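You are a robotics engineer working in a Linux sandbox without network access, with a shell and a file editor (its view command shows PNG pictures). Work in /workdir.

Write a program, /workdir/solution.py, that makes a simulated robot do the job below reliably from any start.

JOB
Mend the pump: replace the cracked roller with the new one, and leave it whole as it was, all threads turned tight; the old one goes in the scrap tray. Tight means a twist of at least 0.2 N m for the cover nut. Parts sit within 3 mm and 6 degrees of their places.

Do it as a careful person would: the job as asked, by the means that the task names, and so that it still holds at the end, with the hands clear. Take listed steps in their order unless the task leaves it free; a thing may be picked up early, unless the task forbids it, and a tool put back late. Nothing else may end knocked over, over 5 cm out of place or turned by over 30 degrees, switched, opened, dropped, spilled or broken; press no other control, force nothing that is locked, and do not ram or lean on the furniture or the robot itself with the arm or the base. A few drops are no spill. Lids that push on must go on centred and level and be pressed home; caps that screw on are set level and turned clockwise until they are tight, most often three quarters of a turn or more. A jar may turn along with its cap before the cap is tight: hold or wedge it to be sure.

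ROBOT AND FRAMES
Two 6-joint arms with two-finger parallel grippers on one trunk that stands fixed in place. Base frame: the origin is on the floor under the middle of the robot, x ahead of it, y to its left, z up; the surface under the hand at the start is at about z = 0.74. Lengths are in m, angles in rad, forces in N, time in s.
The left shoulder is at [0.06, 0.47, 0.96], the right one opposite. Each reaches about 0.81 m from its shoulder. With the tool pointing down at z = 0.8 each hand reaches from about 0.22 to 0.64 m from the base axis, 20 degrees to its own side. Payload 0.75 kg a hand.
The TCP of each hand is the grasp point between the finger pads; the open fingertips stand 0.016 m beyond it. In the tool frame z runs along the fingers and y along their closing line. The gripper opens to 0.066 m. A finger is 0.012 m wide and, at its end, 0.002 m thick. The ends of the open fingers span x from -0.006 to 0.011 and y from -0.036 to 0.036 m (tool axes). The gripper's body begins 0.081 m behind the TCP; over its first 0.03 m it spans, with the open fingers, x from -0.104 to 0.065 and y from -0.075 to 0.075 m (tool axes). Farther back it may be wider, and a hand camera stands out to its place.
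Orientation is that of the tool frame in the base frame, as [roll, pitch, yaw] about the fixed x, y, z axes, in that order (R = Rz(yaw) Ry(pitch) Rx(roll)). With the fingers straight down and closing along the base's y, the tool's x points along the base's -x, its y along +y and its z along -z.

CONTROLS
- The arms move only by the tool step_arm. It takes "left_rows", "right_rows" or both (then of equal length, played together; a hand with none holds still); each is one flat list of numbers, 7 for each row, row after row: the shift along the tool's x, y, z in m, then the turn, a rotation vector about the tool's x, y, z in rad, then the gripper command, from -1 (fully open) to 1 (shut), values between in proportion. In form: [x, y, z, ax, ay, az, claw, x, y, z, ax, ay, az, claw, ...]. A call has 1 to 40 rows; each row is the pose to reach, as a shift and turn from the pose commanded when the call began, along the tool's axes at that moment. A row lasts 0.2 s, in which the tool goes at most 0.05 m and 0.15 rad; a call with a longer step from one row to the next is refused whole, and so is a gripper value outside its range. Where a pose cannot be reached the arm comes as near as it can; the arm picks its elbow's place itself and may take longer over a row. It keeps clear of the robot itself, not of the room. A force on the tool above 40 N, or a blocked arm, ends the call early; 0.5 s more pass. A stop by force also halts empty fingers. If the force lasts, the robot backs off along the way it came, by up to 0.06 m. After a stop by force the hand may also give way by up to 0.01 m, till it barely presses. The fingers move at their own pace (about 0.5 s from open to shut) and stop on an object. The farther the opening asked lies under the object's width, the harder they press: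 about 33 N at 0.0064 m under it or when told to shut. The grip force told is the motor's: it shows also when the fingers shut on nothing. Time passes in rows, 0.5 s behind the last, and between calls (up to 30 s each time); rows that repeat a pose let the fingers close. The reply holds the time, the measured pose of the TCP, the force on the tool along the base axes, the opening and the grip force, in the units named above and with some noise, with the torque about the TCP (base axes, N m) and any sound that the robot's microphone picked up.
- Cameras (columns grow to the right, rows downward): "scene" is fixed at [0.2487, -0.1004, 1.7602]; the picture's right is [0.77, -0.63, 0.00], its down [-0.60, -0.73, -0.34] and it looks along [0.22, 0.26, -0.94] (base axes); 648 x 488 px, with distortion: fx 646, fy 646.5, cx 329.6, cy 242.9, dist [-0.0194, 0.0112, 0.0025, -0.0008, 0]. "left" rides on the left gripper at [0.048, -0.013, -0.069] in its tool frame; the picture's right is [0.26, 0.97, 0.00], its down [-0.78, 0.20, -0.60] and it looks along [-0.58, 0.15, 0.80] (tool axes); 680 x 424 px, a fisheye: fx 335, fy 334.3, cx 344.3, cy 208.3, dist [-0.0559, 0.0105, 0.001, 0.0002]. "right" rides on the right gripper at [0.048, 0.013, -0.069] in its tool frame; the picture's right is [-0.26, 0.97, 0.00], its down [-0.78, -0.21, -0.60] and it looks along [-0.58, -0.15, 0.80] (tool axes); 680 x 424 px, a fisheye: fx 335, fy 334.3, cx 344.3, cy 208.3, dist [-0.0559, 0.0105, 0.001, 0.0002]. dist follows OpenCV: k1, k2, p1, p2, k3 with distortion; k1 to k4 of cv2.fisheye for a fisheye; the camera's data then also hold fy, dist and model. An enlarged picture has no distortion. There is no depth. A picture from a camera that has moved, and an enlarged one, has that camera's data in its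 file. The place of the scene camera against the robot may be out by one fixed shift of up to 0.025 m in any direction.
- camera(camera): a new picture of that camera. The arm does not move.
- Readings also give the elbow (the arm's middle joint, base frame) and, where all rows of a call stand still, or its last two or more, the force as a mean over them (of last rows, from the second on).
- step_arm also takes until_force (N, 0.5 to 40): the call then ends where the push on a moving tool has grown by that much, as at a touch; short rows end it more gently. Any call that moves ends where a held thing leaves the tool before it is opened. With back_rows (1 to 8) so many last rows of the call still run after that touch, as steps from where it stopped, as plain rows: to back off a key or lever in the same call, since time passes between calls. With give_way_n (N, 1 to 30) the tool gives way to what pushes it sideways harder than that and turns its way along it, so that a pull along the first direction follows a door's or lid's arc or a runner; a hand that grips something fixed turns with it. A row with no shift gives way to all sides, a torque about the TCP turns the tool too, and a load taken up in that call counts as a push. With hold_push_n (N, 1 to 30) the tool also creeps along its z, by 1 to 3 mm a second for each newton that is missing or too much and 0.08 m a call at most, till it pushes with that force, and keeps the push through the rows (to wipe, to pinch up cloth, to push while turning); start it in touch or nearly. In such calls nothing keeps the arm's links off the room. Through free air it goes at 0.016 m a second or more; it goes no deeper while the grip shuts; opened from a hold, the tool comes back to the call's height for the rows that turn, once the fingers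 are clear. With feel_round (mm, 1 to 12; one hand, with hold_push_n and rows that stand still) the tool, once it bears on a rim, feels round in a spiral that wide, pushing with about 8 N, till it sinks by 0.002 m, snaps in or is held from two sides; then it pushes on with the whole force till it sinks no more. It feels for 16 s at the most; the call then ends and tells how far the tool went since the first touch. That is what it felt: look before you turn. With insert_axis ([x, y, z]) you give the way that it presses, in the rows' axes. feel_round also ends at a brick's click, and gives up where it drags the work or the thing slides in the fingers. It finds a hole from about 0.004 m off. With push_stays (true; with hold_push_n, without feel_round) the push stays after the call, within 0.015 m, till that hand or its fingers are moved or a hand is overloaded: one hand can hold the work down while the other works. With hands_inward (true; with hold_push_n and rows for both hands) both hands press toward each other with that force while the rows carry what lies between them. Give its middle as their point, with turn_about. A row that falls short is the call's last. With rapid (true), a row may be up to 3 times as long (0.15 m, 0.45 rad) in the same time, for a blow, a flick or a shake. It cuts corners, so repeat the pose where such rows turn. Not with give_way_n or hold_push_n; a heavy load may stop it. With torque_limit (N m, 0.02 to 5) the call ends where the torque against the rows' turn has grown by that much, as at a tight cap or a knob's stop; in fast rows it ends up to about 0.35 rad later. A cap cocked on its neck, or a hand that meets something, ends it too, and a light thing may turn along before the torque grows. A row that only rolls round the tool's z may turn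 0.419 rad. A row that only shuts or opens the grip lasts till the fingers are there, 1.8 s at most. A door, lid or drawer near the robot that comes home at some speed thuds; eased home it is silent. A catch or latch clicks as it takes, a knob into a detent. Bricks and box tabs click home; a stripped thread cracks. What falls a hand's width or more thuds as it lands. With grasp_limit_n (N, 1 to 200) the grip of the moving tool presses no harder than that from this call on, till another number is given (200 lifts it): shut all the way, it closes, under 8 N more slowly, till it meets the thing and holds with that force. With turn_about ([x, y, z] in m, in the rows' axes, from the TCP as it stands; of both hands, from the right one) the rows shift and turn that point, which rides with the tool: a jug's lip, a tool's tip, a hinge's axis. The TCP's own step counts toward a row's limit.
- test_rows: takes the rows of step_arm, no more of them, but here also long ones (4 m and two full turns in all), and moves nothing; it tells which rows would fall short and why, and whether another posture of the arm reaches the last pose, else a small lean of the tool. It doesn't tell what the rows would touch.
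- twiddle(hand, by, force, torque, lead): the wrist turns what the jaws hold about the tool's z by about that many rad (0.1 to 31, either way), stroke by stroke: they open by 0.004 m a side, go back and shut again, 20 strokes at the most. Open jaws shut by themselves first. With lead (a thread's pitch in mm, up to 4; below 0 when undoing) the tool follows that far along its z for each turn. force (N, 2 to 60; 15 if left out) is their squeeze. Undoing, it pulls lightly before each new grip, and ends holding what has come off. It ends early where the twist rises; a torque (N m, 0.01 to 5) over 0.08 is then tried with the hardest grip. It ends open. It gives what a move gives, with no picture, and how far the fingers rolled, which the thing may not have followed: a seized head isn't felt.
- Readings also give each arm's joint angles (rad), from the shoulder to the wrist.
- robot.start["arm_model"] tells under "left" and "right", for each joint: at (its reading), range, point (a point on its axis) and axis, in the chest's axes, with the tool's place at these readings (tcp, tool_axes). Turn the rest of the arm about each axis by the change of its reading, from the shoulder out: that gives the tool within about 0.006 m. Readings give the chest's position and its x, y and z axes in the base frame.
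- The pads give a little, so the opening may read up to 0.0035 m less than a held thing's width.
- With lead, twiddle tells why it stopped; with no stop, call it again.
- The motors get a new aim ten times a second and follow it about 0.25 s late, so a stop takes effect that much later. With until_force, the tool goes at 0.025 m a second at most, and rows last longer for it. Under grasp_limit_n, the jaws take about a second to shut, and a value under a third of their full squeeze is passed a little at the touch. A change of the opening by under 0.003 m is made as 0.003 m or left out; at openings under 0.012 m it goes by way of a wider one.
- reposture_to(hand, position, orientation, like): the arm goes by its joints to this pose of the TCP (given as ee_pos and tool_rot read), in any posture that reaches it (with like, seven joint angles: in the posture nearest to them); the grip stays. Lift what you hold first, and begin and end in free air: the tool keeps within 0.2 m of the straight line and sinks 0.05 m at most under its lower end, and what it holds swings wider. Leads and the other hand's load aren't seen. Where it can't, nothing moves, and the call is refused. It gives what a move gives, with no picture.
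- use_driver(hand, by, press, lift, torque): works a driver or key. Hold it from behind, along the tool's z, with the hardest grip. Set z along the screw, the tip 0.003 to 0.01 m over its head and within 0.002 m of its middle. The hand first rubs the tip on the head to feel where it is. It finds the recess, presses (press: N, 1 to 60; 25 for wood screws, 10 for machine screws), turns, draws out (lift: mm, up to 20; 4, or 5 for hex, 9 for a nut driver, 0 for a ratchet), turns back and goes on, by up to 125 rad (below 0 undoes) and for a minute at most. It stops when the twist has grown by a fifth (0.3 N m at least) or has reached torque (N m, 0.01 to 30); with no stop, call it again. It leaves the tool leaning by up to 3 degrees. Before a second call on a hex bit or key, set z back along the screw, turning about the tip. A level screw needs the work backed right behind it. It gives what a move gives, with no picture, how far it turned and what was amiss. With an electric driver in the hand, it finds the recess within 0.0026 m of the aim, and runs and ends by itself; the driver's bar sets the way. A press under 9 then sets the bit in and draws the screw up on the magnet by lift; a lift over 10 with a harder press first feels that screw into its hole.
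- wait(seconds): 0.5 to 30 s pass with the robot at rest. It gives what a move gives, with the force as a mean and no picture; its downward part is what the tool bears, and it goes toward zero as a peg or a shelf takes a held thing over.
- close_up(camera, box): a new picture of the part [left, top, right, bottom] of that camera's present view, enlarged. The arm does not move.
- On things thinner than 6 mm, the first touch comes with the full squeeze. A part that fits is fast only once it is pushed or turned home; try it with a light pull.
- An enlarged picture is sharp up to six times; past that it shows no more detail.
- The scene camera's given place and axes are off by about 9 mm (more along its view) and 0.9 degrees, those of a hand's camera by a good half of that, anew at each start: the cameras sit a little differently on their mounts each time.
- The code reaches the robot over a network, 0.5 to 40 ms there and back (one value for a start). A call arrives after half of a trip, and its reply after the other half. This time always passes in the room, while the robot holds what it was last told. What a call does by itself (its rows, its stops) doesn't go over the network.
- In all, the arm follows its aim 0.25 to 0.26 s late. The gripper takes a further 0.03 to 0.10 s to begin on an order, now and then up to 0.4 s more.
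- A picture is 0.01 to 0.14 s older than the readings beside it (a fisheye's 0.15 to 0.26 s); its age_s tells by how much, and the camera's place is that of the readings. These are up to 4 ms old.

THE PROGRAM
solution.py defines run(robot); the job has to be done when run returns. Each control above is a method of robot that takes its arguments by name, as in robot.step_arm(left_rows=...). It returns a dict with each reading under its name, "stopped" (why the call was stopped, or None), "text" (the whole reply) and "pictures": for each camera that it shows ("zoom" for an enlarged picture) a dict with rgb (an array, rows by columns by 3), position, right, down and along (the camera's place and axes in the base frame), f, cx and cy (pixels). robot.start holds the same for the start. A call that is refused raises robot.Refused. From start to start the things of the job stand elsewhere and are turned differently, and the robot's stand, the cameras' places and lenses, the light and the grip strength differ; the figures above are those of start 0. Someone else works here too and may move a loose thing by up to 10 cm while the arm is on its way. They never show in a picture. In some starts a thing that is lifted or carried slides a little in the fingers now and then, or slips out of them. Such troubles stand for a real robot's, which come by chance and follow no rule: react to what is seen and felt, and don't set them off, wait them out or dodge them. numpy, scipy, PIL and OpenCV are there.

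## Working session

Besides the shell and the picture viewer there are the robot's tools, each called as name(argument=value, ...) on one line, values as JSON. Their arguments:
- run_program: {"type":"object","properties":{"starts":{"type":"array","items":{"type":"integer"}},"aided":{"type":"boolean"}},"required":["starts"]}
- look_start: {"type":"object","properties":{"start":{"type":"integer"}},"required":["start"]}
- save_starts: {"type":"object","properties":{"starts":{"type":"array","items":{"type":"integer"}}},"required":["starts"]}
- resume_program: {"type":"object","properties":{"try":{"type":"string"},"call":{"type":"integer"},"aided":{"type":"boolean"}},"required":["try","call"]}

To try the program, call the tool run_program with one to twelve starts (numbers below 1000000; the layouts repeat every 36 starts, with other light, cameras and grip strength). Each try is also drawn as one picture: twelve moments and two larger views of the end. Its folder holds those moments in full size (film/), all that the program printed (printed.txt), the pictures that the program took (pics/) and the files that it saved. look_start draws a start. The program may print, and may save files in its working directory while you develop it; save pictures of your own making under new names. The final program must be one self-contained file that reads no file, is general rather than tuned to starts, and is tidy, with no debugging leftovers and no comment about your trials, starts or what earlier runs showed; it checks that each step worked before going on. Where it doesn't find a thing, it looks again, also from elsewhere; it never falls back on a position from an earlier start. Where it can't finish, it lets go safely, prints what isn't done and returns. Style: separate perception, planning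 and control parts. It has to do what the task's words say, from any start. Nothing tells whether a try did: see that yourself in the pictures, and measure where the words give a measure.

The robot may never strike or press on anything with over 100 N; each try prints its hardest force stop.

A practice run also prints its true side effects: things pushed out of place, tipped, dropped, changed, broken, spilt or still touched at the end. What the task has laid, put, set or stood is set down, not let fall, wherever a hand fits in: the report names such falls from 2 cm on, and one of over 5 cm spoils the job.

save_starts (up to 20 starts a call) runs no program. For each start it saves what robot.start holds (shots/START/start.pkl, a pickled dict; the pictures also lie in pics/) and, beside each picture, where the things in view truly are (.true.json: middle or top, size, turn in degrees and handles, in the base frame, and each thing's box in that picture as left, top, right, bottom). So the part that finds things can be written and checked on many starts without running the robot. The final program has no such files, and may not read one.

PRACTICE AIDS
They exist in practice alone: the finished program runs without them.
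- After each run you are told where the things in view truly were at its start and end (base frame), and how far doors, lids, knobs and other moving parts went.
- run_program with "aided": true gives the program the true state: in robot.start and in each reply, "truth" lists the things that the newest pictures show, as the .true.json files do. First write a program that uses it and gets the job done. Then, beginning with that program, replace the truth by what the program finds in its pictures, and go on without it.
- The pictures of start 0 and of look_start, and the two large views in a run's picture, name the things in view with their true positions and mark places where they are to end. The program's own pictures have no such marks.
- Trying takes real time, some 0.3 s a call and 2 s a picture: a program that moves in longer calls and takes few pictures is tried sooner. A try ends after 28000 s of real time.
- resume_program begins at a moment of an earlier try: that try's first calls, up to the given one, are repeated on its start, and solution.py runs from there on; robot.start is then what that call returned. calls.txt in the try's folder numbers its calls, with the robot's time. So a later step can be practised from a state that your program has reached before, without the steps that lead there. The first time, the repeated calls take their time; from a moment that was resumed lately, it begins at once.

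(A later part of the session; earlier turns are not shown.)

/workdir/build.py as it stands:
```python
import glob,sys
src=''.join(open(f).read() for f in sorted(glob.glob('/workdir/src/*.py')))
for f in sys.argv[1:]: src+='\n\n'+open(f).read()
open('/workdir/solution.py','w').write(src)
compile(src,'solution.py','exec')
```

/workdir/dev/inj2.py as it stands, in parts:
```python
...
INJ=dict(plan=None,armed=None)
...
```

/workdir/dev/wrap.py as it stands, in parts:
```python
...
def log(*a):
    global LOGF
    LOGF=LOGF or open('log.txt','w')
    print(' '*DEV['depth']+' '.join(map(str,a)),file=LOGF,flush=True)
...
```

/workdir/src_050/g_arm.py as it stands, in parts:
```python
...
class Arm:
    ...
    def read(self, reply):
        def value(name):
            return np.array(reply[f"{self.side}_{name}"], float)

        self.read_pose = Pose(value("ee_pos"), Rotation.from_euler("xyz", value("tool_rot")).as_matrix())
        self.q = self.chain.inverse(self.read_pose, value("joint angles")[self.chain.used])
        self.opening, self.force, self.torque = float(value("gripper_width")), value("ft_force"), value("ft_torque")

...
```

```bash
cd /workdir; cat dev/inj2.py; for d in runs/046*; do echo "$(basename $d): $(grep -h INJ $d/log.txt | tr '\n' ' ' | cut -c1-120) | $(tail -1 $d/printed.txt | cut -c1-130)"; done
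```

```text
# fault injection: open the fingers at a random row of the first carry of two parts
INJ=dict(plan=None,armed=None)
def _arm(name):
    f=getattr(Hand,name)
    def g(s,part,*a,**k):
        r=f(s,part,*a,**k)
        if INJ['plan'] is None:
            rng=INJ['rng']=np.random.default_rng(int(abs(DEV['robot'].start['left_ee_pos'][0]*1e4+DEV['robot'].start['right_ee_pos'][1]*1e7))+INJSEED)
            opts=[('take_from_pump',n) for n in ('right cover nut','left cover nut','shaft cap','roller plate','cracked roller')]+[('take_from_bench',n) for n in ('new roller','roller plate','shaft cap','left cover nut','right cover nut')]
            INJ['plan']=[opts[i] for i in rng.permutation(len(opts))[:2]];log('INJECT plan',INJ['plan'])
        if (name,part.name) in INJ['plan']: INJ['plan'].remove((name,part.name));INJ['armed']=[part,int(INJ['rng'].integers(2,13))]
        return r
    setattr(Hand,name,g)
_arm('take_from_pump');_arm('take_from_bench')
_snd=Arm.send
def _send2(s,aims,grips=None,*a,**k):
    A=INJ['armed']
    if A and grips is None and A[0].bearer is s:
        if len(aims)>A[1]:
            n=A[1];INJ['armed']=None;aims=list(aims[:n+3]);w=(A[0].kind.width+9)*MM
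            log('INJECT drop',A[0].name,'at',DEV['job'].scene.pump.inverse()(s.calibration.tool(s.side,aims[n]).p)*1000)
            _snd(s,aims+aims[-1:]*3,[SHUT]*n+[w]*(len(aims)+3-n),may_stop=True);raise Mishap('injected drop')
        A[1]-=len(aims)
    return _snd(s,aims,grips,*a,**k)
Arm.send=_send2
INJSEED=0
046_start150: INJECT plan [('take_from_bench', 'right cover nut'), ('take_from_bench', 'shaft cap')]  INJECT drop shaft cap at [145.4  | The pump is mended and closed, and the cracked roller is in the scrap tray.
046_start162: INJECT plan [('take_from_bench', 'shaft cap'), ('take_from_pump', 'shaft cap')]   INJECT drop shaft cap at [-228.4  143. | The pump is mended and closed, and the cracked roller is in the scrap tray.
046_start166: INJECT plan [('take_from_bench', 'left cover nut'), ('take_from_pump', 'shaft cap')]   INJECT drop shaft cap at [-208.8  | The pump is mended and closed, and the cracked roller is in the scrap tray.
046_start167: INJECT plan [('take_from_pump', 'shaft cap'), ('take_from_bench', 'shaft cap')]   INJECT drop shaft cap at [  5.5 -95.5  | The pump is mended and closed, and the cracked roller is in the scrap tray.
046_start168: INJECT plan [('take_from_bench', 'left cover nut'), ('take_from_pump', 'cracked roller')] INJECT drop cracked roller at  | The pump is mended and closed, and the cracked roller is in the scrap tray.
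046_start169: INJECT plan [('take_from_bench', 'shaft cap'), ('take_from_pump', 'cracked roller')] INJECT drop cracked roller at [ 56. | Could not take out the cracked roller: the cracked roller does not show in its place. Not done: take out the cracked roller; fit t
046_start170: INJECT plan [('take_from_bench', 'left cover nut'), ('take_from_bench', 'shaft cap')]  INJECT drop shaft cap at [-119.4  | The pump is mended and closed, and the cracked roller is in the scrap tray.
046_start172: INJECT plan [('take_from_bench', 'left cover nut'), ('take_from_bench', 'new roller')]  INJECT drop new roller at [-125. | The pump is mended and closed, and the cracked roller is in the scrap tray.
046_start174: INJECT plan [('take_from_pump', 'left cover nut'), ('take_from_bench', 'right cover nut')]   INJECT drop left cover nut  | The pump is mended and closed, and the cracked roller is in the scrap tray.
046_start176: INJECT plan [('take_from_bench', 'shaft cap'), ('take_from_bench', 'new roller')]  INJECT drop new roller at [167.8 -59. | The pump is mended and closed, and the cracked roller is in the scrap tray.
046_start177: INJECT plan [('take_from_bench', 'new roller'), ('take_from_bench', 'right cover nut')]  INJECT drop new roller at [-239 | The pump is mended and closed, and the cracked roller is in the scrap tray.
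046_start197: INJECT plan [('take_from_pump', 'left cover nut'), ('take_from_pump', 'cracked roller')]   INJECT drop left cover nut at | Could not take out the cracked roller: the cracked roller does not show in its place. Not done: take out the cracked roller; fit t
```

```bash
cd /workdir; for s in 169 197; do grep -n "INJECT drop" runs/046_start$s/log.txt; grep -n -A40 "INJECT drop cracked" runs/046_start$s/log.txt | grep -v "\. fit" | cut -c1-170 | head -24; done; python3 - <<'E'
import cv2,numpy as np
a=[cv2.imread(f'/workdir/runs/046_start{s}/film.png')[600:1000] for s in (169,197)]
cv2.imwrite('/workdir/m.png',np.vstack(a))
E
```

```text
202:INJECT drop cracked roller at [ 56.5  16.  194.1]
202:INJECT drop cracked roller at [ 56.5  16.  194.1]
203-MISHAP Mishap('injected drop') t=583
204-> get_clear t=583
205- > search t=585
206-  # look 38 True 1 0.95/403 m383 d[ 0.8 -0.1  0.1] [-0.  -0.   0.2]
207-> find cracked roller t=589
208- # look 39 True 1 0.95/481 m460 d[ 0.   0.  -0.4] [-0. -0. -0.]
209- = see_on_bench cracked roller? -> False 
210- = see_scrap -> False
211- # look 40 True 1 0.96/426 m406 d[-0.2  1.4 -0.7] [ 0.1 -0.  -0.1]
212- = see_on_bench cracked roller? -> False 
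213- = see_scrap -> False
214- # look 41 True 1 0.96/403 m385 d[-0.5 -0.1 -0.1] [-0.  0.  0.]
215- = see_on_bench cracked roller? -> False 
216- = see_scrap -> False
217- # look 42 True 1 0.94/343 m324 d[ 0.9 -0.5 -0.2] [ 0. -0. -0.]
218- = see_on_bench cracked roller? -> False 
219- = see_scrap -> False
220- # look 43 True 1 0.95/267 m253 d[-0.4  0.8 -0.6] [0. 0. 0.]
221- = see_on_bench cracked roller? -> False 
222- = see_scrap -> False
223- # look 44 True 1 0.99/437 m432 d[-0.1 -0.1 -0.2] [-0.  0.  0.]
224- = see_on_bench cracked roller? -> False 
225- = see_scrap -> False
111:  INJECT drop left cover nut at [-50.2 -58.2 223.9]
208:INJECT drop cracked roller at [292.4  34.9 194.6]
208:INJECT drop cracked roller at [292.4  34.9 194.6]
209-! t=530.1 None thud False w 30.2 F [-2.9  4.6 -0.7]
210-MISHAP Mishap('injected drop') t=530
211-> get_clear t=530
212- > search t=533
213-  # look 39 True 1 0.97/310 m301 d[-0.3 -0.2  0.1] [0. 0. 0.]
214-> find cracked roller t=537
215- # look 40 True 1 0.97/373 m363 d[ 0.5 -0.2 -0. ] [ 0.   0.  -0.1]
219- = see_on_bench cracked roller(lying)?@-10 -> True cpu 2.5 TRUE [386. -39. -14.] y79 t90 | est [386.  -37.3 -10.1] y-103 t0.1
220- # look 41 False 2 0.00/0 m0 d[0. 0. 0.] [0. 0. 0.]
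221- = see_on_bench cracked roller(lying)?@-10 -> False 
222- = see_scrap -> False
223- # look 42 True 1 0.99/531 m522 d[-0.4 -0.3 -0.2] [-0.  0.  0.]
229- = see_on_bench cracked roller(lying)?@-10 -> True cpu 3.8 TRUE [386. -39. -14.] y79 t90 | est [386.6 -37.8 -10.1] y81 t0.0
230- # look 43 False 2 0.00/0 m0 d[0. 0. 0.] [0. 0. 0.]
231- = see_on_bench cracked roller(lying)?@-10 -> False 
232- = see_scrap -> False
233- # look 44 True 1 0.89/215 m193 d[0.2 0.5 0.2] [ 0.  -0.   0.1]
237- = see_on_bench cracked roller(lying)?@-10 -> True cpu 2.3 TRUE [386. -39. -14.] y79 t90 | est [387.1 -37.5 -10.2] y81 t0.0
238- # look 45 False 2 0.00/0 m0 d[0. 0. 0.] [0. 0. 0.]
239- = see_on_bench cracked roller(lying)?@-10 -> False 
240- = see_scrap -> False
241- # look 46 True 1 0.98/352 m343 d[ 0.4 -0.8 -0.3] [-0.1  0.  -0.2]
242- = see_on_bench cracked roller(lying)?@-10 -> False 
```

View /workdir/m.png

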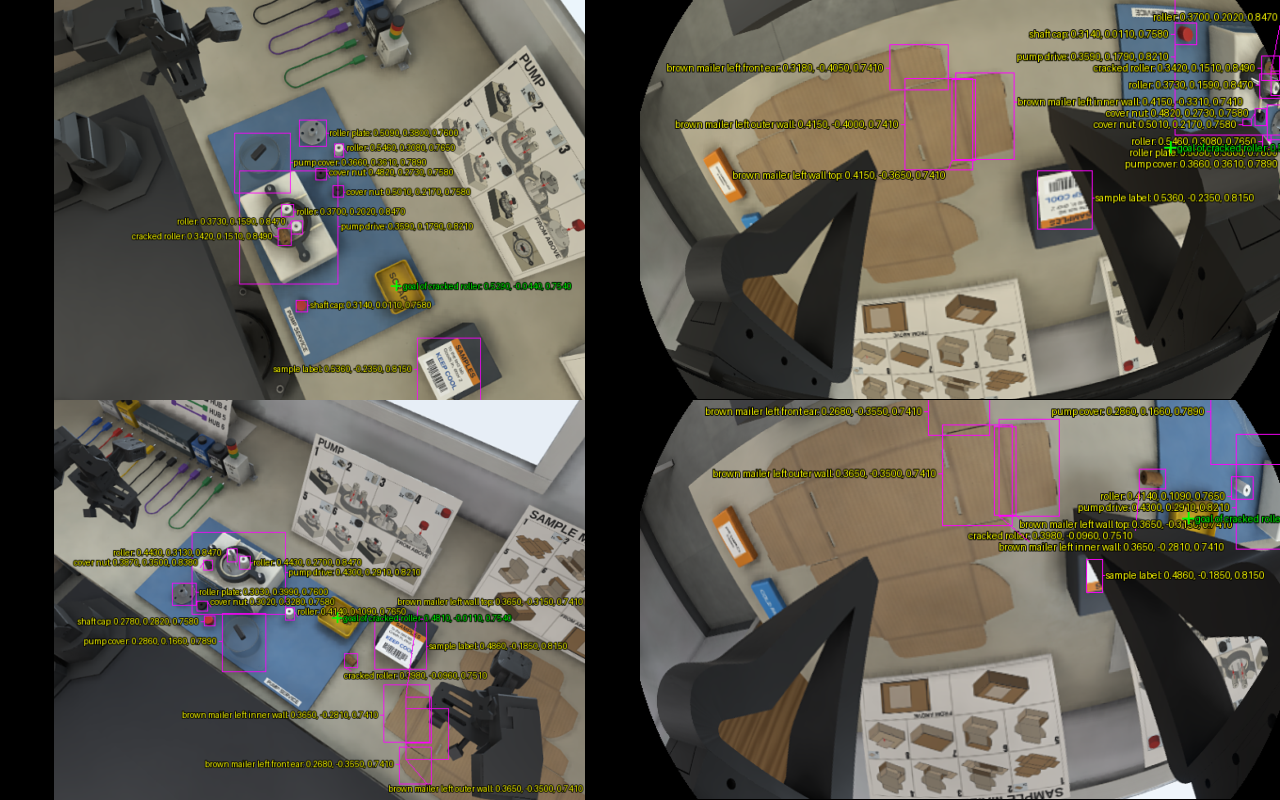

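```bash
cd /workdir; python3 - <<'E'
s=open('dev/inj2.py').read()
a=s.index("            opts=");b=s.index("        if (name,part.name)")
s=s[:a]+"""            w=lambda:['take_from_pump','take_from_bench'][rng.integers(2)]
            INJ['plan']=[(w(),'roller plate'),(w(),'cover'),(w(),['left cover nut','right cover nut'][rng.integers(2)])];log('INJECT plan',INJ['plan'])
"""+s[b:]
s=s.replace("integers(2,13)","integers(2,16)")
open('dev/inj3.py','w').write(s)
E
python3 build.py dev/wrap.py dev/inj3.py; python3 -c "import solution"
```

```text
(no output)
```

run_program(starts=[180,181,182,183,184,185,186,187,189,190,191,193], aided=true)

```text
start 180: the program ran to its end; ended at 1342 s after 707 calls; force stops 0; side effects: none; picture: runs/051_start180/film.png
truly, at the start (base frame, m): pump drive middle [0.398, 0.117, 0.821], turned -95.0 degrees; roller middle [0.555, 0.234, 0.765], turned 161.0 degrees; roller middle [0.409, 0.094, 0.847], turned -95.0 degrees; roller plate middle [0.398, 0.117, 0.872], turned -95.0 degrees; pump cover middle [0.398, 0.117, 0.884], turned -95.0 degrees; shaft cap middle [0.398, 0.117, 0.891], turned -95.0 degrees; cover nut middle [0.406, 0.198, 0.858], turned -95.0 degrees; cover nut middle [0.391, 0.035, 0.858], turned -95.0 degrees; cracked roller middle [0.373, 0.119, 0.847], turned -95.0 degrees; scrap top [0.528, -0.071, 0.754], turned -92.0 degrees; sample label middle [0.536, -0.235, 0.815], turned -90.0 degrees; scrap tray middle [0.528, -0.071, 0.763], turned -92.0 degrees; blue kit board middle [0.435, 0.162, 0.745], turned -92.0 degrees; brown mailer left inner wall middle [0.415, -0.331, 0.741], turned to 0.0 degrees (shut 90.0, open 0.0); label feeder middle [0.571, -0.235, 0.777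], turned -90.0 degrees
truly, at the end (base frame, m): pump drive middle [0.395, 0.115, 0.821], turned -97.0 degrees; roller middle [0.37, 0.118, 0.847], turned -179.0 degrees; roller middle [0.405, 0.092, 0.847], turned -97.0 degrees; roller middle [0.41, 0.135, 0.847], turned -97.0 degrees; roller plate middle [0.395, 0.115, 0.872], turned -96.0 degrees; pump cover middle [0.535, 0.366, 0.789], turned -47.0 degrees; shaft cap middle [0.395, 0.115, 0.891], turned -103.0 degrees; cover nut middle [0.545, 0.257, 0.758], turned 161.0 degrees; cover nut middle [0.303, 0.272, 0.758], turned 171.0 degrees; cracked roller middle [0.521, -0.085, 0.769], turned 129.0 degrees; scrap top [0.528, -0.071, 0.754], turned -92.0 degrees; brown mailer left front ear middle [0.318, -0.405, 0.741], turned to -0.0 degrees (shut 90.0, open 0.0); brown mailer left wall top middle [0.415, -0.365, 0.741], turned to 0.0 degrees (shut 90.0, open 0.0); brown mailer left inner wall middle [0.415, -0.331, 0.741], turned to 0.0 degrees (shut 90.0, open 0.0); brown mailer left outer wall middle [0.415, -0.4, 0.741], turned to 0.0 degrees (shut 90.0, open 0.0); sample label middle [0.536, -0.235, 0.815], turned -90.0 degrees
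truly, parts that move: brown mailer left inner wall turns from 90 (shut) to 0 (open) degrees: 0 at the start, 0 to 0 on the way, 0 at the end; brown mailer left front ear turns from 90 (shut) to 0 (open) degrees: -0 at the start, -0 to -0 on the way, -0 at the end; brown mailer left wall top turns from 90 (shut) to 0 (open) degrees: 0 at the start, 0 to 0 on the way, 0 at the end; brown mailer left outer wall turns from 90 (shut) to 0 (open) degrees: 0 at the start, 0 to 0 on the way, 0 at the end; brown mailer front wall turns from 90 (shut) to 0 (open) degrees: 0 at the start, 0 to 0 on the way, 0 at the end; brown mailer left back ear turns from 90 (shut) to 0 (open) degrees: 0 at the start, 0 to 0 on the way, 0 at the end
Could not fit the cover: there is no way to get at the cover. Not done: fit the cover; put on the left cover nut; screw on the right cover nut; leave the pump near its place; tighten the left cover nut; put the cracked roller in the scrap tray.

start 181: the program ran to its end; ended at 1267 s after 652 calls; force stops 0; side effects: none; picture: runs/051_start181/film.png
truly, at the start (base frame, m): pump drive middle [0.405, 0.22, 0.821], turned -95.0 degrees; roller middle [0.448, 0.36, 0.765], turned 138.0 degrees; roller middle [0.416, 0.197, 0.847], turned -95.0 degrees; roller plate middle [0.405, 0.22, 0.872], turned -95.0 degrees; pump cover middle [0.405, 0.22, 0.884], turned -95.0 degrees; shaft cap middle [0.405, 0.22, 0.891], turned -95.0 degrees; cover nut middle [0.412, 0.302, 0.858], turned -95.0 degrees; cover nut middle [0.398, 0.138, 0.858], turned -95.0 degrees; cracked roller middle [0.38, 0.222, 0.847], turned -95.0 degrees; scrap top [0.485, -0.024, 0.754], turned -101.0 degrees; brown mailer middle [0.365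, -0.49, 0.741], turned -90.0 degrees; brown mailer back wall middle [0.463, -0.49, 0.741], turned to -0.0 degrees (shut 90.0, open 0.0); brown mailer left outer wall middle [0.365, -0.35, 0.741], turned to 0.0 degrees (shut 90.0, open 0.0); brown mailer front wall middle [0.267, -0.49, 0.741], turned to 0.0 degrees (shut 90.0, open 0.0); brown mailer left back ear middle [0.462, -0.355, 0.741], turned to 0.0 degrees (shut 90.0, open 0.0); brown mailer left wall top middle [0.365, -0.315, 0.741], turned to 0.0 degrees (shut 90.0, open 0.0)
truly, at the end (base frame, m): pump drive middle [0.404, 0.219, 0.821], turned -95.0 degrees; roller middle [0.379, 0.222, 0.847], turned -139.0 degrees; roller middle [0.415, 0.197, 0.847], turned -95.0 degrees; roller middle [0.419, 0.24, 0.847], turned -95.0 degrees; roller plate middle [0.404, 0.22, 0.872], turned 145.0 degrees; pump cover middle [0.404, 0.219, 0.884], turned -95.0 degrees; shaft cap middle [0.404, 0.219, 0.891], turned -109.0 degrees; cover nut middle [0.411, 0.301, 0.858], turned -106.0 degrees; cover nut middle [0.396, 0.138, 0.858], turned -105.0 degrees; cracked roller middle [0.481, -0.012, 0.769], turned -139.0 degrees; scrap top [0.485, -0.024, 0.754], turned -101.0 degrees; brown mailer left front ear middle [0.268, -0.355, 0.741], turned to -0.0 degrees (shut 90.0, open 0.0); brown mailer left outer wall middle [0.365, -0.35, 0.741], turned to 0.0 degrees (shut 90.0, open 0.0); brown mailer left wall top middle [0.365, -0.315, 0.741], turned to 0.0 degrees (shut 90.0, open 0.0); brown mailer left inner wall middle [0.365, -0.281, 0.741], turned to 0.0 degrees (shut 90.0, open 0.0); sample label middle [0.486, -0.185, 0.815], turned -90.0 degrees
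truly, parts that move: brown mailer back wall turns from 90 (shut) to 0 (open) degrees: -0 at the start, -0 to -0 on the way, -0 at the end; brown mailer left outer wall turns from 90 (shut) to 0 (open) degrees: 0 at the start, 0 to 0 on the way, 0 at the end; brown mailer front wall turns from 90 (shut) to 0 (open) degrees: 0 at the start, 0 to 0 on the way, 0 at the end; brown mailer left back ear turns from 90 (shut) to 0 (open) degrees: 0 at the start, 0 to 0 on the way, 0 at the end; brown mailer left wall top turns from 90 (shut) to 0 (open) degrees: 0 at the start, 0 to 0 on the way, 0 at the end; brown mailer left front ear turns from 90 (shut) to 0 (open) degrees: -0 at the start, -0 to -0 on the way, -0 at the end; brown mailer left inner wall turns from 90 (shut) to 0 (open) degrees: 0 at the start, 0 to 0 on the way, 0 at the end
The pump is mended and closed, and the cracked roller is in the scrap tray.

start 182: the program ran to its end; ended at 573 s after 256 calls; force stops 6, the hardest at 52 N; side effects: none; picture: runs/051_start182/film.png
truly, at the start (base frame, m): pump drive middle [0.445, 0.219, 0.821], turned -100.0 degrees; roller middle [0.292, 0.298, 0.765], turned 85.0 degrees; roller middle [0.454, 0.195, 0.847], turned -100.0 degrees; roller middle [0.461, 0.238, 0.847], turned -100.0 degrees; roller plate middle [0.445, 0.219, 0.872], turned -100.0 degrees; pump cover middle [0.445, 0.219, 0.884], turned -100.0 degrees; shaft cap middle [0.445, 0.219, 0.891], turned -100.0 degrees; cover nut middle [0.459, 0.299, 0.858], turned -100.0 degrees; cover nut middle [0.432, 0.138, 0.858], turned -100.0 degrees; cracked roller middle [0.421, 0.223, 0.847], turned -100.0 degrees; scrap top [0.489, -0.024, 0.754], turned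 -87.0 degrees; sample label middle [0.436, -0.185, 0.815], turned -90.0 degrees; scrap tray middle [0.489, -0.024, 0.763], turned -87.0 degrees; label feeder middle [0.471, -0.185, 0.777], turned -90.0 degrees; brown mailer left inner wall middle [0.315, -0.281, 0.741], turned to 0.0 degrees (shut 90.0, open 0.0); blue kit board middle [0.379, 0.201, 0.745], turned -87.0 degrees
truly, at the end (base frame, m): pump drive middle [0.443, 0.218, 0.821], turned -100.0 degrees; roller middle [0.293, 0.297, 0.765], turned 85.0 degrees; roller middle [0.451, 0.195, 0.847], turned -100.0 degrees; roller middle [0.459, 0.237, 0.847], turned -116.0 degrees; roller plate middle [0.443, 0.218, 0.872], turned -100.0 degrees; pump cover middle [0.45, 0.21, 0.884], turned -79.0 degrees; shaft cap middle [0.443, 0.218, 0.891], turned -100.0 degrees; cover nut middle [0.302, 0.156, 0.758], turned 138.0 degrees; cover nut middle [0.311, 0.208, 0.758], turned 115.0 degrees; cracked roller middle [0.419, 0.223, 0.847], turned -93.0 degrees; scrap top [0.489, -0.024, 0.754], turned -87.0 degrees; brown mailer left outer wall middle [0.315, -0.35, 0.741], turned to 0.0 degrees (shut 90.0, open 0.0); brown mailer left wall top middle [0.315, -0.315, 0.741], turned to 0.0 degrees (shut 90.0, open 0.0); sample label middle [0.436, -0.185, 0.815], turned -90.0 degrees; brown mailer left inner wall middle [0.315, -0.281, 0.741], turned to 0.0 degrees (shut 90.0, open 0.0); brown mailer left front ear middle [0.218, -0.355, 0.741], turned to -0.0 degrees (shut 90.0, open 0.0)
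truly, parts that move: brown mailer left inner wall turns from 90 (shut) to 0 (open) degrees: 0 at the start, 0 to 0 on the way, 0 at the end; brown mailer left outer wall turns from 90 (shut) to 0 (open) degrees: 0 at the start, 0 to 0 on the way, 0 at the end; brown mailer left wall top turns from 90 (shut) to 0 (open) degrees: 0 at the start, 0 to 0 on the way, 0 at the end; brown mailer left front ear turns from 90 (shut) to 0 (open) degrees: -0 at the start, -0 to -0 on the way, -0 at the end
Could not take off the shaft cap: stopped in row 2 (left hand): the force on the tool passed its limit at 43 N (the readings are from after the stop); the commanded pose is now the measured one. Not done: take off the shaft cap; take off the roller plate; take out the cracked roller; fit the new roller; fit the roller plate; fit the shaft cap; fit the cover; put on the left cover nut; screw on the right cover nut; leave the pump near its place; tighten the left cover nut; put the cracked roller in the scrap tray.

start 183: the program ran to its end; ended at 1365 s after 732 calls; force stops 0; side effects: none; picture: runs/051_start183/film.png
truly, at the start (base frame, m): pump drive middle [0.412, 0.244, 0.821], turned -85.0 degrees; roller middle [0.53, 0.39, 0.765], turned 149.0 degrees; roller middle [0.427, 0.224, 0.847], turned -85.0 degrees; roller middle [0.423, 0.267, 0.847], turned -85.0 degrees; roller plate middle [0.412, 0.244, 0.872], turned -85.0 degrees; pump cover middle [0.412, 0.244, 0.884], turned -85.0 degrees; shaft cap middle [0.412, 0.244, 0.891], turned -85.0 degrees; cover nut middle [0.405, 0.326, 0.858], turned -85.0 degrees; cover nut middle [0.419, 0.162, 0.858], turned -85.0 degrees; cracked roller middle [0.387, 0.242, 0.847],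 turned -85.0 degrees; scrap top [0.509, 0.004, 0.754], turned -93.0 degrees; sample label middle [0.486, -0.185, 0.815], turned -90.0 degrees; scrap tray middle [0.509, 0.004, 0.763], turned -93.0 degrees; label feeder middle [0.521, -0.185, 0.777], turned -90.0 degrees; brown mailer left inner wall middle [0.365, -0.281, 0.741], turned to 0.0 degrees (shut 90.0, open 0.0); blue kit board middle [0.421, 0.239, 0.745], turned -93.0 degrees
truly, at the end (base frame, m): pump drive middle [0.41, 0.243, 0.821], turned -85.0 degrees; roller middle [0.385, 0.242, 0.847], turned 162.0 degrees; roller middle [0.42, 0.266, 0.847], turned -85.0 degrees; roller plate middle [0.41, 0.243, 0.872], turned -86.0 degrees; pump cover middle [0.41, 0.243, 0.884], turned -85.0 degrees; shaft cap middle [0.41, 0.243, 0.891], turned -81.0 degrees; cover nut middle [0.403, 0.325, 0.858], turned 145.0 degrees; cover nut middle [0.416, 0.162, 0.858], turned -147.0 degrees; cracked roller middle [0.504, 0.016, 0.769], turned -135.0 degrees; scrap top [0.51, 0.004, 0.754], turned -93.0 degrees; brown mailer left front ear middle [0.268, -0.355, 0.741], turned to -0.0 degrees (shut 90.0, open 0.0); brown mailer left outer wall middle [0.365, -0.35, 0.741], turned to 0.0 degrees (shut 90.0, open 0.0); brown mailer left wall top middle [0.365, -0.315, 0.741], turned to 0.0 degrees (shut 90.0, open 0.0); brown mailer left inner wall middle [0.365, -0.281, 0.741], turned to 0.0 degrees (shut 90.0, open 0.0); sample label middle [0.486, -0.185, 0.815], turned -90.0 degrees; brown mailer front wall middle [0.267, -0.49, 0.741], turned to 0.0 degrees (shut 90.0, open 0.0)
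truly, parts that move: brown mailer left inner wall turns from 90 (shut) to 0 (open) degrees: 0 at the start, 0 to 0 on the way, 0 at the end; brown mailer left front ear turns from 90 (shut) to 0 (open) degrees: -0 at the start, -0 to -0 on the way, -0 at the end; brown mailer left outer wall turns from 90 (shut) to 0 (open) degrees: 0 at the start, 0 to 0 on the way, 0 at the end; brown mailer left wall top turns from 90 (shut) to 0 (open) degrees: 0 at the start, 0 to 0 on the way, 0 at the end; brown mailer front wall turns from 90 (shut) to 0 (open) degrees: 0 at the start, 0 to 0 on the way, 0 at the end
The pump is mended and closed, and the cracked roller is in the scrap tray.

start 184: the program ran to its end; ended at 1232 s after 466 calls; force stops 0; side effects: none; picture: runs/051_start184/film.png
truly, at the start (base frame, m): pump drive middle [0.37, 0.197, 0.821], turned -99.0 degrees; roller middle [0.337, 0.399, 0.765], turned -132.0 degrees; roller middle [0.379, 0.173, 0.847], turned -99.0 degrees; roller middle [0.385, 0.216, 0.847], turned -99.0 degrees; roller plate middle [0.37, 0.197, 0.872], turned -99.0 degrees; pump cover middle [0.37, 0.197, 0.884], turned -99.0 degrees; shaft cap middle [0.37, 0.197, 0.891], turned -99.0 degrees; cover nut middle [0.382, 0.278, 0.858], turned -99.0 degrees; cover nut middle [0.357, 0.116, 0.858], turned -99.0 degrees; cracked roller middle [0.345, 0.201, 0.847], turned -99.0 degrees; scrap top [0.512, -0.025, 0.754], turned -92.0 degrees; brown mailer back wall middle [0.413, -0.49, 0.741], turned to -0.0 degrees (shut 90.0, open 0.0); brown mailer middle [0.315, -0.49, 0.741], turned -90.0 degrees; brown mailer lid middle [0.509, -0.49, 0.741], turned to -0.0 degrees (shut 90.0, open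 0.0); brown mailer left back ear middle [0.412, -0.355, 0.741], turned to 0.0 degrees (shut 90.0, open 0.0); brown mailer left outer wall middle [0.315, -0.35, 0.741], turned to 0.0 degrees (shut 90.0, open 0.0)
truly, at the end (base frame, m): pump drive middle [0.368, 0.196, 0.821], turned -99.0 degrees; roller middle [0.337, 0.399, 0.765], turned -132.0 degrees; roller middle [0.376, 0.173, 0.847], turned -100.0 degrees; roller middle [0.383, 0.216, 0.847], turned -99.0 degrees; roller plate middle [0.309, 0.14, 0.846], turned -115.0 degrees; pump cover middle [0.606, 0.489, 0.796], turned -33.0 degrees; shaft cap middle [0.445, 0.335, 0.758], turned 171.0 degrees; cover nut middle [0.518, 0.26, 0.758], turned -179.0 degrees; cover nut middle [0.519, 0.207, 0.758], turned -15.0 degrees; cracked roller middle [0.343, 0.201, 0.847], turned -99.0 degrees; scrap top [0.512, -0.025, 0.754], turned -92.0 degrees; brown mailer left outer wall middle [0.315, -0.35, 0.741], turned to 0.0 degrees (shut 90.0, open 0.0); sample label middle [0.436, -0.185, 0.815], turned -90.0 degrees; brown mailer left wall top middle [0.315, -0.315, 0.741], turned to 0.0 degrees (shut 90.0, open 0.0); brown mailer left inner wall middle [0.315, -0.281, 0.741], turned to 0.0 degrees (shut 90.0, open 0.0); brown mailer left front ear middle [0.218, -0.355, 0.741], turned to -0.0 degrees (shut 90.0, open 0.0)
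truly, parts that move: brown mailer back wall turns from 90 (shut) to 0 (open) degrees: -0 at the start, -0 to -0 on the way, -0 at the end; brown mailer lid turns from 90 (shut) to 0 (open) degrees: -0 at the start, -0 to -0 on the way, -0 at the end; brown mailer left back ear turns from 90 (shut) to 0 (open) degrees: 0 at the start, 0 to 0 on the way, 0 at the end; brown mailer left outer wall turns from 90 (shut) to 0 (open) degrees: 0 at the start, 0 to 0 on the way, 0 at the end; brown mailer left wall top turns from 90 (shut) to 0 (open) degrees: 0 at the start, 0 to 0 on the way, 0 at the end; brown mailer left inner wall turns from 90 (shut) to 0 (open) degrees: 0 at the start, 0 to 0 on the way, 0 at the end; brown mailer left front ear turns from 90 (shut) to 0 (open) degrees: -0 at the start, -0 to -0 on the way, -0 at the end
Could not take off the roller plate: the roller plate is not to be found. Not done: take off the roller plate; take out the cracked roller; fit the new roller; fit the roller plate; fit the shaft cap; fit the cover; put on the left cover nut; screw on the right cover nut; leave the pump near its place; tighten the left cover nut; put the cracked roller in the scrap tray.

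start 185: the program ran to its end; ended at 591 s after 249 calls; force stops 7, the hardest at 48 N; side effects: none; picture: runs/051_start185/film.png
truly, at the start (base frame, m): pump drive middle [0.37, 0.146, 0.821], turned -83.0 degrees; roller middle [0.306, 0.347, 0.765], turned -92.0 degrees; roller middle [0.385, 0.126, 0.847], turned -83.0 degrees; roller middle [0.38, 0.169, 0.847], turned -83.0 degrees; roller plate middle [0.37, 0.146, 0.872], turned -83.0 degrees; pump cover middle [0.37, 0.146, 0.884], turned -83.0 degrees; shaft cap middle [0.37, 0.146, 0.891], turned -83.0 degrees; cover nut middle [0.36, 0.227, 0.858], turned -83.0 degrees; cover nut middle [0.38, 0.065, 0.858], turned -83.0 degrees; cracked roller middle [0.345, 0.143, 0.847], turned -83.0 degrees; scrap top [0.516, -0.038, 0.754], turned -80.0 degrees; sample label middle [0.436, -0.235, 0.815], turned -90.0 degrees; blue kit board middle [0.378, 0.172, 0.745], turned -80.0 degrees; label feeder middle [0.471, -0.235, 0.777], turned -90.0 degrees; scrap tray middle [0.516, -0.038, 0.763], turned -80.0 degrees; brown mailer left inner wall middle [0.315, -0.331, 0.741], turned to 0.0 degrees (shut 90.0, open 0.0)
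truly, at the end (base frame, m): pump drive middle [0.367, 0.144, 0.821], turned -84.0 degrees; roller middle [0.306, 0.347, 0.765], turned -92.0 degrees; roller middle [0.381, 0.124, 0.847], turned -84.0 degrees; roller middle [0.377, 0.167, 0.847], turned -84.0 degrees; roller plate middle [0.367, 0.144, 0.872], turned -84.0 degrees; pump cover middle [0.445, 0.327, 0.789], turned -61.0 degrees; shaft cap middle [0.367, 0.144, 0.891], turned -84.0 degrees; cover nut middle [0.269, 0.278, 0.758], turned 92.0 degrees; cover nut middle [0.508, 0.184, 0.758], turned -179.0 degrees; cracked roller middle [0.342, 0.142, 0.847], turned -84.0 degrees; scrap top [0.516, -0.038, 0.754], turned -80.0 degrees; sample label middle [0.436, -0.235, 0.815], turned -90.0 degrees; brown mailer left wall top middle [0.315, -0.365, 0.741], turned to 0.0 degrees (shut 90.0, open 0.0); brown mailer left inner wall middle [0.315, -0.331, 0.741], turned to 0.0 degrees (shut 90.0, open 0.0); brown mailer left outer wall middle [0.315, -0.4, 0.741], turned to 0.0 degrees (shut 90.0, open 0.0); brown mailer left front ear middle [0.218, -0.405, 0.741], turned to -0.0 degrees (shut 90.0, open 0.0)
truly, parts that move: brown mailer left inner wall turns from 90 (shut) to 0 (open) degrees: 0 at the start, 0 to 0 on the way, 0 at the end; brown mailer left wall top turns from 90 (shut) to 0 (open) degrees: 0 at the start, 0 to 0 on the way, 0 at the end; brown mailer left outer wall turns from 90 (shut) to 0 (open) degrees: 0 at the start, 0 to 0 on the way, 0 at the end; brown mailer left front ear turns from 90 (shut) to 0 (open) degrees: -0 at the start, -0 to -0 on the way, -0 at the end
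Could not take off the shaft cap: stopped in row 9 (left hand): the force on the tool passed its limit at 48 N (the readings are from after the stop); the commanded pose is now the measured one. Not done: take off the shaft cap; take off the roller plate; take out the cracked roller; fit the new roller; fit the roller plate; fit the shaft cap; fit the cover; put on the left cover nut; screw on the right cover nut; leave the pump near its place; tighten the left cover nut; put the cracked roller in the scrap tray.

start 186: the program ran to its end; ended at 914 s after 351 calls; force stops 0; side effects: none; picture: runs/051_start186/film.png
truly, at the start (base frame, m): pump drive middle [0.351, 0.122, 0.821], turned -95.0 degrees; roller middle [0.398, 0.359, 0.765], turned 37.0 degrees; roller middle [0.365, 0.142, 0.847], turned -95.0 degrees; roller plate middle [0.351, 0.122, 0.872], turned -95.0 degrees; pump cover middle [0.351, 0.122, 0.884], turned -95.0 degrees; shaft cap middle [0.351, 0.122, 0.891], turned -95.0 degrees; cover nut middle [0.358, 0.203, 0.858], turned -95.0 degrees; cover nut middle [0.343, 0.04, 0.858], turned -95.0 degrees; cracked roller middle [0.326, 0.124, 0.847], turned -95.0 degrees; scrap top [0.446, -0.071, 0.754], turned -96.0 degrees; blue kit board middle [0.373, 0.168, 0.745], turned -96.0 degrees; sample label middle [0.436, -0.235, 0.815], turned -90.0 degrees; scrap tray middle [0.446, -0.071, 0.763], turned -96.0 degrees; label feeder middle [0.471, -0.235, 0.777], turned -90.0 degrees; brown mailer left inner wall middle [0.315, -0.331, 0.741], turned to 0.0 degrees (shut 90.0, open 0.0)
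truly, at the end (base frame, m): pump drive middle [0.349, 0.122, 0.821], turned -96.0 degrees; roller middle [0.371, 0.396, 0.761], turned 161.0 degrees; roller middle [0.36, 0.099, 0.847], turned -96.0 degrees; roller middle [0.364, 0.142, 0.847], turned -96.0 degrees; roller plate middle [0.349, 0.122, 0.872], turned -96.0 degrees; pump cover middle [0.412, 0.349, 0.799], turned -24.0 degrees; shaft cap middle [0.349, 0.122, 0.891], turned -96.0 degrees; cover nut middle [0.471, 0.239, 0.758], turned -173.0 degrees; cover nut middle [0.491, 0.166, 0.758], turned 9.0 degrees; cracked roller middle [0.324, 0.124, 0.847], turned -96.0 degrees; scrap top [0.447, -0.072, 0.754], turned -96.0 degrees; sample label middle [0.436, -0.235, 0.815], turned -90.0 degrees; brown mailer left inner wall middle [0.315, -0.331, 0.741], turned to 0.0 degrees (shut 90.0, open 0.0); brown mailer left wall top middle [0.315, -0.365, 0.741], turned to 0.0 degrees (shut 90.0, open 0.0); brown mailer left outer wall middle [0.315, -0.4, 0.741], turned to 0.0 degrees (shut 90.0, open 0.0); brown mailer left front ear middle [0.218, -0.405, 0.741], turned to -0.0 degrees (shut 90.0, open 0.0)
truly, parts that move: brown mailer left inner wall turns from 90 (shut) to 0 (open) degrees: 0 at the start, 0 to 0 on the way, 0 at the end; brown mailer left wall top turns from 90 (shut) to 0 (open) degrees: 0 at the start, 0 to 0 on the way, 0 at the end; brown mailer left outer wall turns from 90 (shut) to 0 (open) degrees: 0 at the start, 0 to 0 on the way, 0 at the end; brown mailer left front ear turns from 90 (shut) to 0 (open) degrees: -0 at the start, -0 to -0 on the way, -0 at the end; brown mailer left back ear turns from 90 (shut) to 0 (open) degrees: 0 at the start, 0 to 0 on the way, 0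 at the end
Could not take off the cover: the cover is not to be found. Not done: take off the cover; take off the shaft cap; take off the roller plate; take out the cracked roller; fit the new roller; fit the roller plate; fit the shaft cap; fit the cover; put on the left cover nut; screw on the right cover nut; leave the pump near its place; tighten the left cover nut; put the cracked roller in the scrap tray.

start 187: the program ran to its end; ended at 1025 s after 426 calls; force stops 0; side effects: none; picture: runs/051_start187/film.png
truly, at the start (base frame, m): pump drive middle [0.435, 0.162, 0.821], turned -69.0 degrees; roller middle [0.38, 0.322, 0.765], turned 44.0 degrees; roller middle [0.455, 0.146, 0.847], turned -69.0 degrees; roller middle [0.439, 0.186, 0.847], turned -69.0 degrees; roller plate middle [0.435, 0.162, 0.872], turned -69.0 degrees; pump cover middle [0.435, 0.162, 0.884], turned -69.0 degrees; shaft cap middle [0.435, 0.162, 0.891], turned -69.0 degrees; cover nut middle [0.405, 0.238, 0.858], turned -69.0 degrees; cover nut middle [0.465, 0.085, 0.858], turned -69.0 degrees; cracked roller middle [0.412, 0.152, 0.847], turned -69.0 degrees; scrap top [0.524, -0.029, 0.754], turned -91.0 degrees; blue kit board middle [0.429, 0.204, 0.745], turned -91.0 degrees; sample label middle [0.486, -0.235, 0.815], turned -90.0 degrees; scrap tray middle [0.524, -0.029, 0.763], turned -91.0 degrees; label feeder middle [0.521, -0.235, 0.777], turned -90.0 degrees; green lead middle [0.539, 0.545, 0.743]
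truly, at the end (base frame, m): pump drive middle [0.433, 0.16, 0.821], turned -69.0 degrees; roller middle [0.381, 0.322, 0.765], turned 44.0 degrees; roller middle [0.453, 0.144, 0.847], turned -69.0 degrees; roller middle [0.438, 0.185, 0.847], turned -70.0 degrees; roller plate middle [0.407, 0.181, 0.864], turned -97.0 degrees; pump cover middle [0.682, 0.339, 0.789], turned -97.0 degrees; shaft cap middle [0.334, 0.278, 0.758], turned -159.0 degrees; cover nut middle [0.34, 0.055, 0.758], turned -66.0 degrees; cover nut middle [0.302, 0.111, 0.758], turned -143.0 degrees; cracked roller middle [0.41, 0.151, 0.847], turned -69.0 degrees; scrap top [0.524, -0.029, 0.754], turned -91.0 degrees; sample label middle [0.486, -0.235, 0.815], turned -90.0 degrees; brown mailer left front ear middle [0.268, -0.405, 0.741], turned to -0.0 degrees (shut 90.0, open 0.0); brown mailer left inner wall middle [0.365, -0.331, 0.741], turned to 0.0 degrees (shut 90.0, open 0.0); brown mailer left wall top middle [0.365, -0.365, 0.741], turned to 0.0 degrees (shut 90.0, open 0.0); brown mailer left outer wall middle [0.365, -0.4, 0.741], turned to 0.0 degrees (shut 90.0, open 0.0)
truly, parts that move: brown mailer left front ear turns from 90 (shut) to 0 (open) degrees: -0 at the start, -0 to -0 on the way, -0 at the end; brown mailer left inner wall turns from 90 (shut) to 0 (open) degrees: 0 at the start, 0 to 0 on the way, 0 at the end; brown mailer left wall top turns from 90 (shut) to 0 (open) degrees: 0 at the start, 0 to 0 on the way, 0 at the end; brown mailer left outer wall turns from 90 (shut) to 0 (open) degrees: 0 at the start, 0 to 0 on the way, 0 at the end
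Could not take off the roller plate: the roller plate is not to be found. Not done: take off the roller plate; take out the cracked roller; fit the new roller; fit the roller plate; fit the shaft cap; fit the cover; put on the left cover nut; screw on the right cover nut; leave the pump near its place; tighten the left cover nut; put the cracked roller in the scrap tray.

start 189: the program ran to its end; ended at 1170 s after 650 calls; force stops 0; side effects: none; picture: runs/051_start189/film.png
truly, at the start (base frame, m): pump drive middle [0.391, 0.104, 0.821], turned -101.0 degrees; roller middle [0.407, 0.385, 0.765], turned 149.0 degrees; roller middle [0.407, 0.123, 0.847], turned -101.0 degrees; roller plate middle [0.391, 0.104, 0.872], turned -101.0 degrees; pump cover middle [0.391, 0.104, 0.884], turned -101.0 degrees; shaft cap middle [0.391, 0.104, 0.891], turned -101.0 degrees; cover nut middle [0.406, 0.185, 0.858], turned -101.0 degrees; cover nut middle [0.376, 0.023, 0.858], turned -101.0 degrees; cracked roller middle [0.366, 0.109, 0.847], turned -101.0 degrees; scrap top [0.555, 0.089, 0.754], turned 48.0 degrees; blue kit board middle [0.434, 0.151, 0.745], turned -92.0 degrees; sample label middle [0.536, -0.235, 0.815], turned -90.0 degrees; scrap tray middle [0.555, 0.089, 0.763], turned 48.0 degrees
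truly, at the end (base frame, m): pump drive middle [0.389, 0.105, 0.821], turned -100.0 degrees; roller middle [0.365, 0.109, 0.847], turned 151.0 degrees; roller middle [0.398, 0.081, 0.847], turned -100.0 degrees; roller middle [0.405, 0.123, 0.847], turned -100.0 degrees; roller plate middle [0.389, 0.104, 0.872], turned 140.0 degrees; pump cover middle [0.389, 0.104, 0.884], turned -100.0 degrees; shaft cap middle [0.389, 0.105, 0.891], turned -106.0 degrees; cover nut middle [0.403, 0.185, 0.858], turned -78.0 degrees; cover nut middle [0.374, 0.024, 0.858], turned 35.0 degrees; cracked roller middle [0.56, 0.085, 0.769], turned -129.0 degrees; scrap top [0.555, 0.089, 0.754], turned 48.0 degrees; brown mailer left front ear middle [0.318, -0.405, 0.741], turned to -0.0 degrees (shut 90.0, open 0.0); brown mailer left wall top middle [0.415, -0.365, 0.741], turned to 0.0 degrees (shut 90.0, open 0.0); brown mailer left inner wall middle [0.415, -0.331, 0.741], turned to 0.0 degrees (shut 90.0, open 0.0); brown mailer left outer wall middle [0.415, -0.4, 0.741], turned to 0.0 degrees (shut 90.0, open 0.0); sample label middle [0.536, -0.235, 0.815], turned -90.0 degrees
truly, parts that move: brown mailer left front ear turns from 90 (shut) to 0 (open) degrees: -0 at the start, -0 to -0 on the way, -0 at the end; brown mailer left wall top turns from 90 (shut) to 0 (open) degrees: 0 at the start, 0 to 0 on the way, 0 at the end; brown mailer left inner wall turns from 90 (shut) to 0 (open) degrees: 0 at the start, 0 to 0 on the way, 0 at the end; brown mailer left outer wall turns from 90 (shut) to 0 (open) degrees: 0 at the start, 0 to 0 on the way, 0 at the end; brown mailer front wall turns from 90 (shut) to 0 (open) degrees: 0 at the start, 0 to 0 on the way,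 0 at the end
The pump is mended and closed, and the cracked roller is in the scrap tray.

start 190: the program ran to its end; ended at 1139 s after 479 calls; force stops 0; side effects: none; picture: runs/051_start190/film.png
truly, at the start (base frame, m): pump drive middle [0.431, 0.164, 0.821], turned -86.0 degrees; roller middle [0.519, 0.314, 0.765], turned 138.0 degrees; roller middle [0.445, 0.143, 0.847], turned -86.0 degrees; roller middle [0.442, 0.186, 0.847], turned -86.0 degrees; roller plate middle [0.431, 0.164, 0.872], turned -86.0 degrees; pump cover middle [0.431, 0.164, 0.884], turned -86.0 degrees; shaft cap middle [0.431, 0.164, 0.891], turned -86.0 degrees; cover nut middle [0.425, 0.246, 0.858], turned -86.0 degrees; cover nut middle [0.437, 0.082, 0.858], turned -86.0 degrees; cracked roller middle [0.406, 0.162, 0.847], turned -86.0 degrees; scrap top [0.495, -0.037, 0.754], turned -93.0 degrees; blue kit board middle [0.407, 0.197, 0.745], turned -93.0 degrees; sample label middle [0.486, -0.235, 0.815], turned -90.0 degrees; scrap tray middle [0.495, -0.037, 0.763], turned -93.0 degrees; label feeder middle [0.521, -0.235, 0.777], turned -90.0 degrees; brown mailer left inner wall middle [0.365, -0.331, 0.741], turned to 0.0 degrees (shut 90.0, open 0.0)
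truly, at the end (base frame, m): pump drive middle [0.43, 0.162, 0.821], turned -86.0 degrees; roller middle [0.754, 0.247, 0.751], turned 155.0 degrees; roller middle [0.444, 0.142, 0.847], turned -86.0 degrees; roller middle [0.441, 0.185, 0.847], turned -86.0 degrees; roller plate middle [0.407, 0.302, 0.76], turned 130.0 degrees; pump cover middle [0.518, 0.335, 0.799], turned -25.0 degrees; shaft cap middle [0.299, 0.232, 0.758], turned -177.0 degrees; cover nut middle [0.289, 0.169, 0.758], turned 88.0 degrees; cover nut middle [0.295, 0.113, 0.758], turned -170.0 degrees; cracked roller middle [0.3, 0.059, 0.765], turned -164.0 degrees; scrap top [0.495, -0.038, 0.754], turned -93.0 degrees; brown mailer left front ear middle [0.268, -0.405, 0.741], turned to -0.0 degrees (shut 90.0, open 0.0); brown mailer left wall top middle [0.365, -0.365, 0.741], turned to 0.0 degrees (shut 90.0, open 0.0); brown mailer left inner wall middle [0.365, -0.331, 0.741], turned to 0.0 degrees (shut 90.0, open 0.0); sample label middle [0.486, -0.235, 0.815], turned -90.0 degrees; brown mailer left outer wall middle [0.365, -0.4, 0.741], turned to 0.0 degrees (shut 90.0, open 0.0)
truly, parts that move: brown mailer left inner wall turns from 90 (shut) to 0 (open) degrees: 0 at the start, 0 to 0 on the way, 0 at the end; brown mailer left front ear turns from 90 (shut) to 0 (open) degrees: -0 at the start, -0 to -0 on the way, -0 at the end; brown mailer left wall top turns from 90 (shut) to 0 (open) degrees: 0 at the start, 0 to 0 on the way, 0 at the end; brown mailer left outer wall turns from 90 (shut) to 0 (open) degrees: 0 at the start, 0 to 0 on the way, 0 at the end
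Could not fit the new roller: the new roller is not to be found. Not done: fit the new roller; fit the roller plate; fit the shaft cap; fit the cover; put on the left cover nut; screw on the right cover nut; leave the pump near its place; tighten the left cover nut; put the cracked roller in the scrap tray.

start 191: the program ran to its end; ended at 1713 s after 812 calls; force stops 0; side effects: none; picture: runs/051_start191/film.png
truly, at the start (base frame, m): pump drive middle [0.486, 0.133, 0.821], turned -101.0 degrees; roller middle [0.428, 0.31, 0.765], turned 159.0 degrees; roller middle [0.495, 0.109, 0.847], turned -101.0 degrees; roller plate middle [0.486, 0.133, 0.872], turned -101.0 degrees; pump cover middle [0.486, 0.133, 0.884], turned -101.0 degrees; shaft cap middle [0.486, 0.133, 0.891], turned -101.0 degrees; cover nut middle [0.501, 0.213, 0.858], turned -101.0 degrees; cover nut middle [0.471, 0.052, 0.858], turned -101.0 degrees; cracked roller middle [0.462, 0.137, 0.847], turned -101.0 degrees; scrap top [0.484, -0.054, 0.754], turned 159.0 degrees; blue kit board middle [0.436, 0.106, 0.745], turned -95.0 degrees; scrap tray middle [0.484, -0.054, 0.763], turned 159.0 degrees; sample label middle [0.486, -0.285, 0.815], turned -90.0 degrees; green lead middle [0.539, 0.495, 0.743]; label feeder middle [0.521, -0.285, 0.777], turned -90.0 degrees
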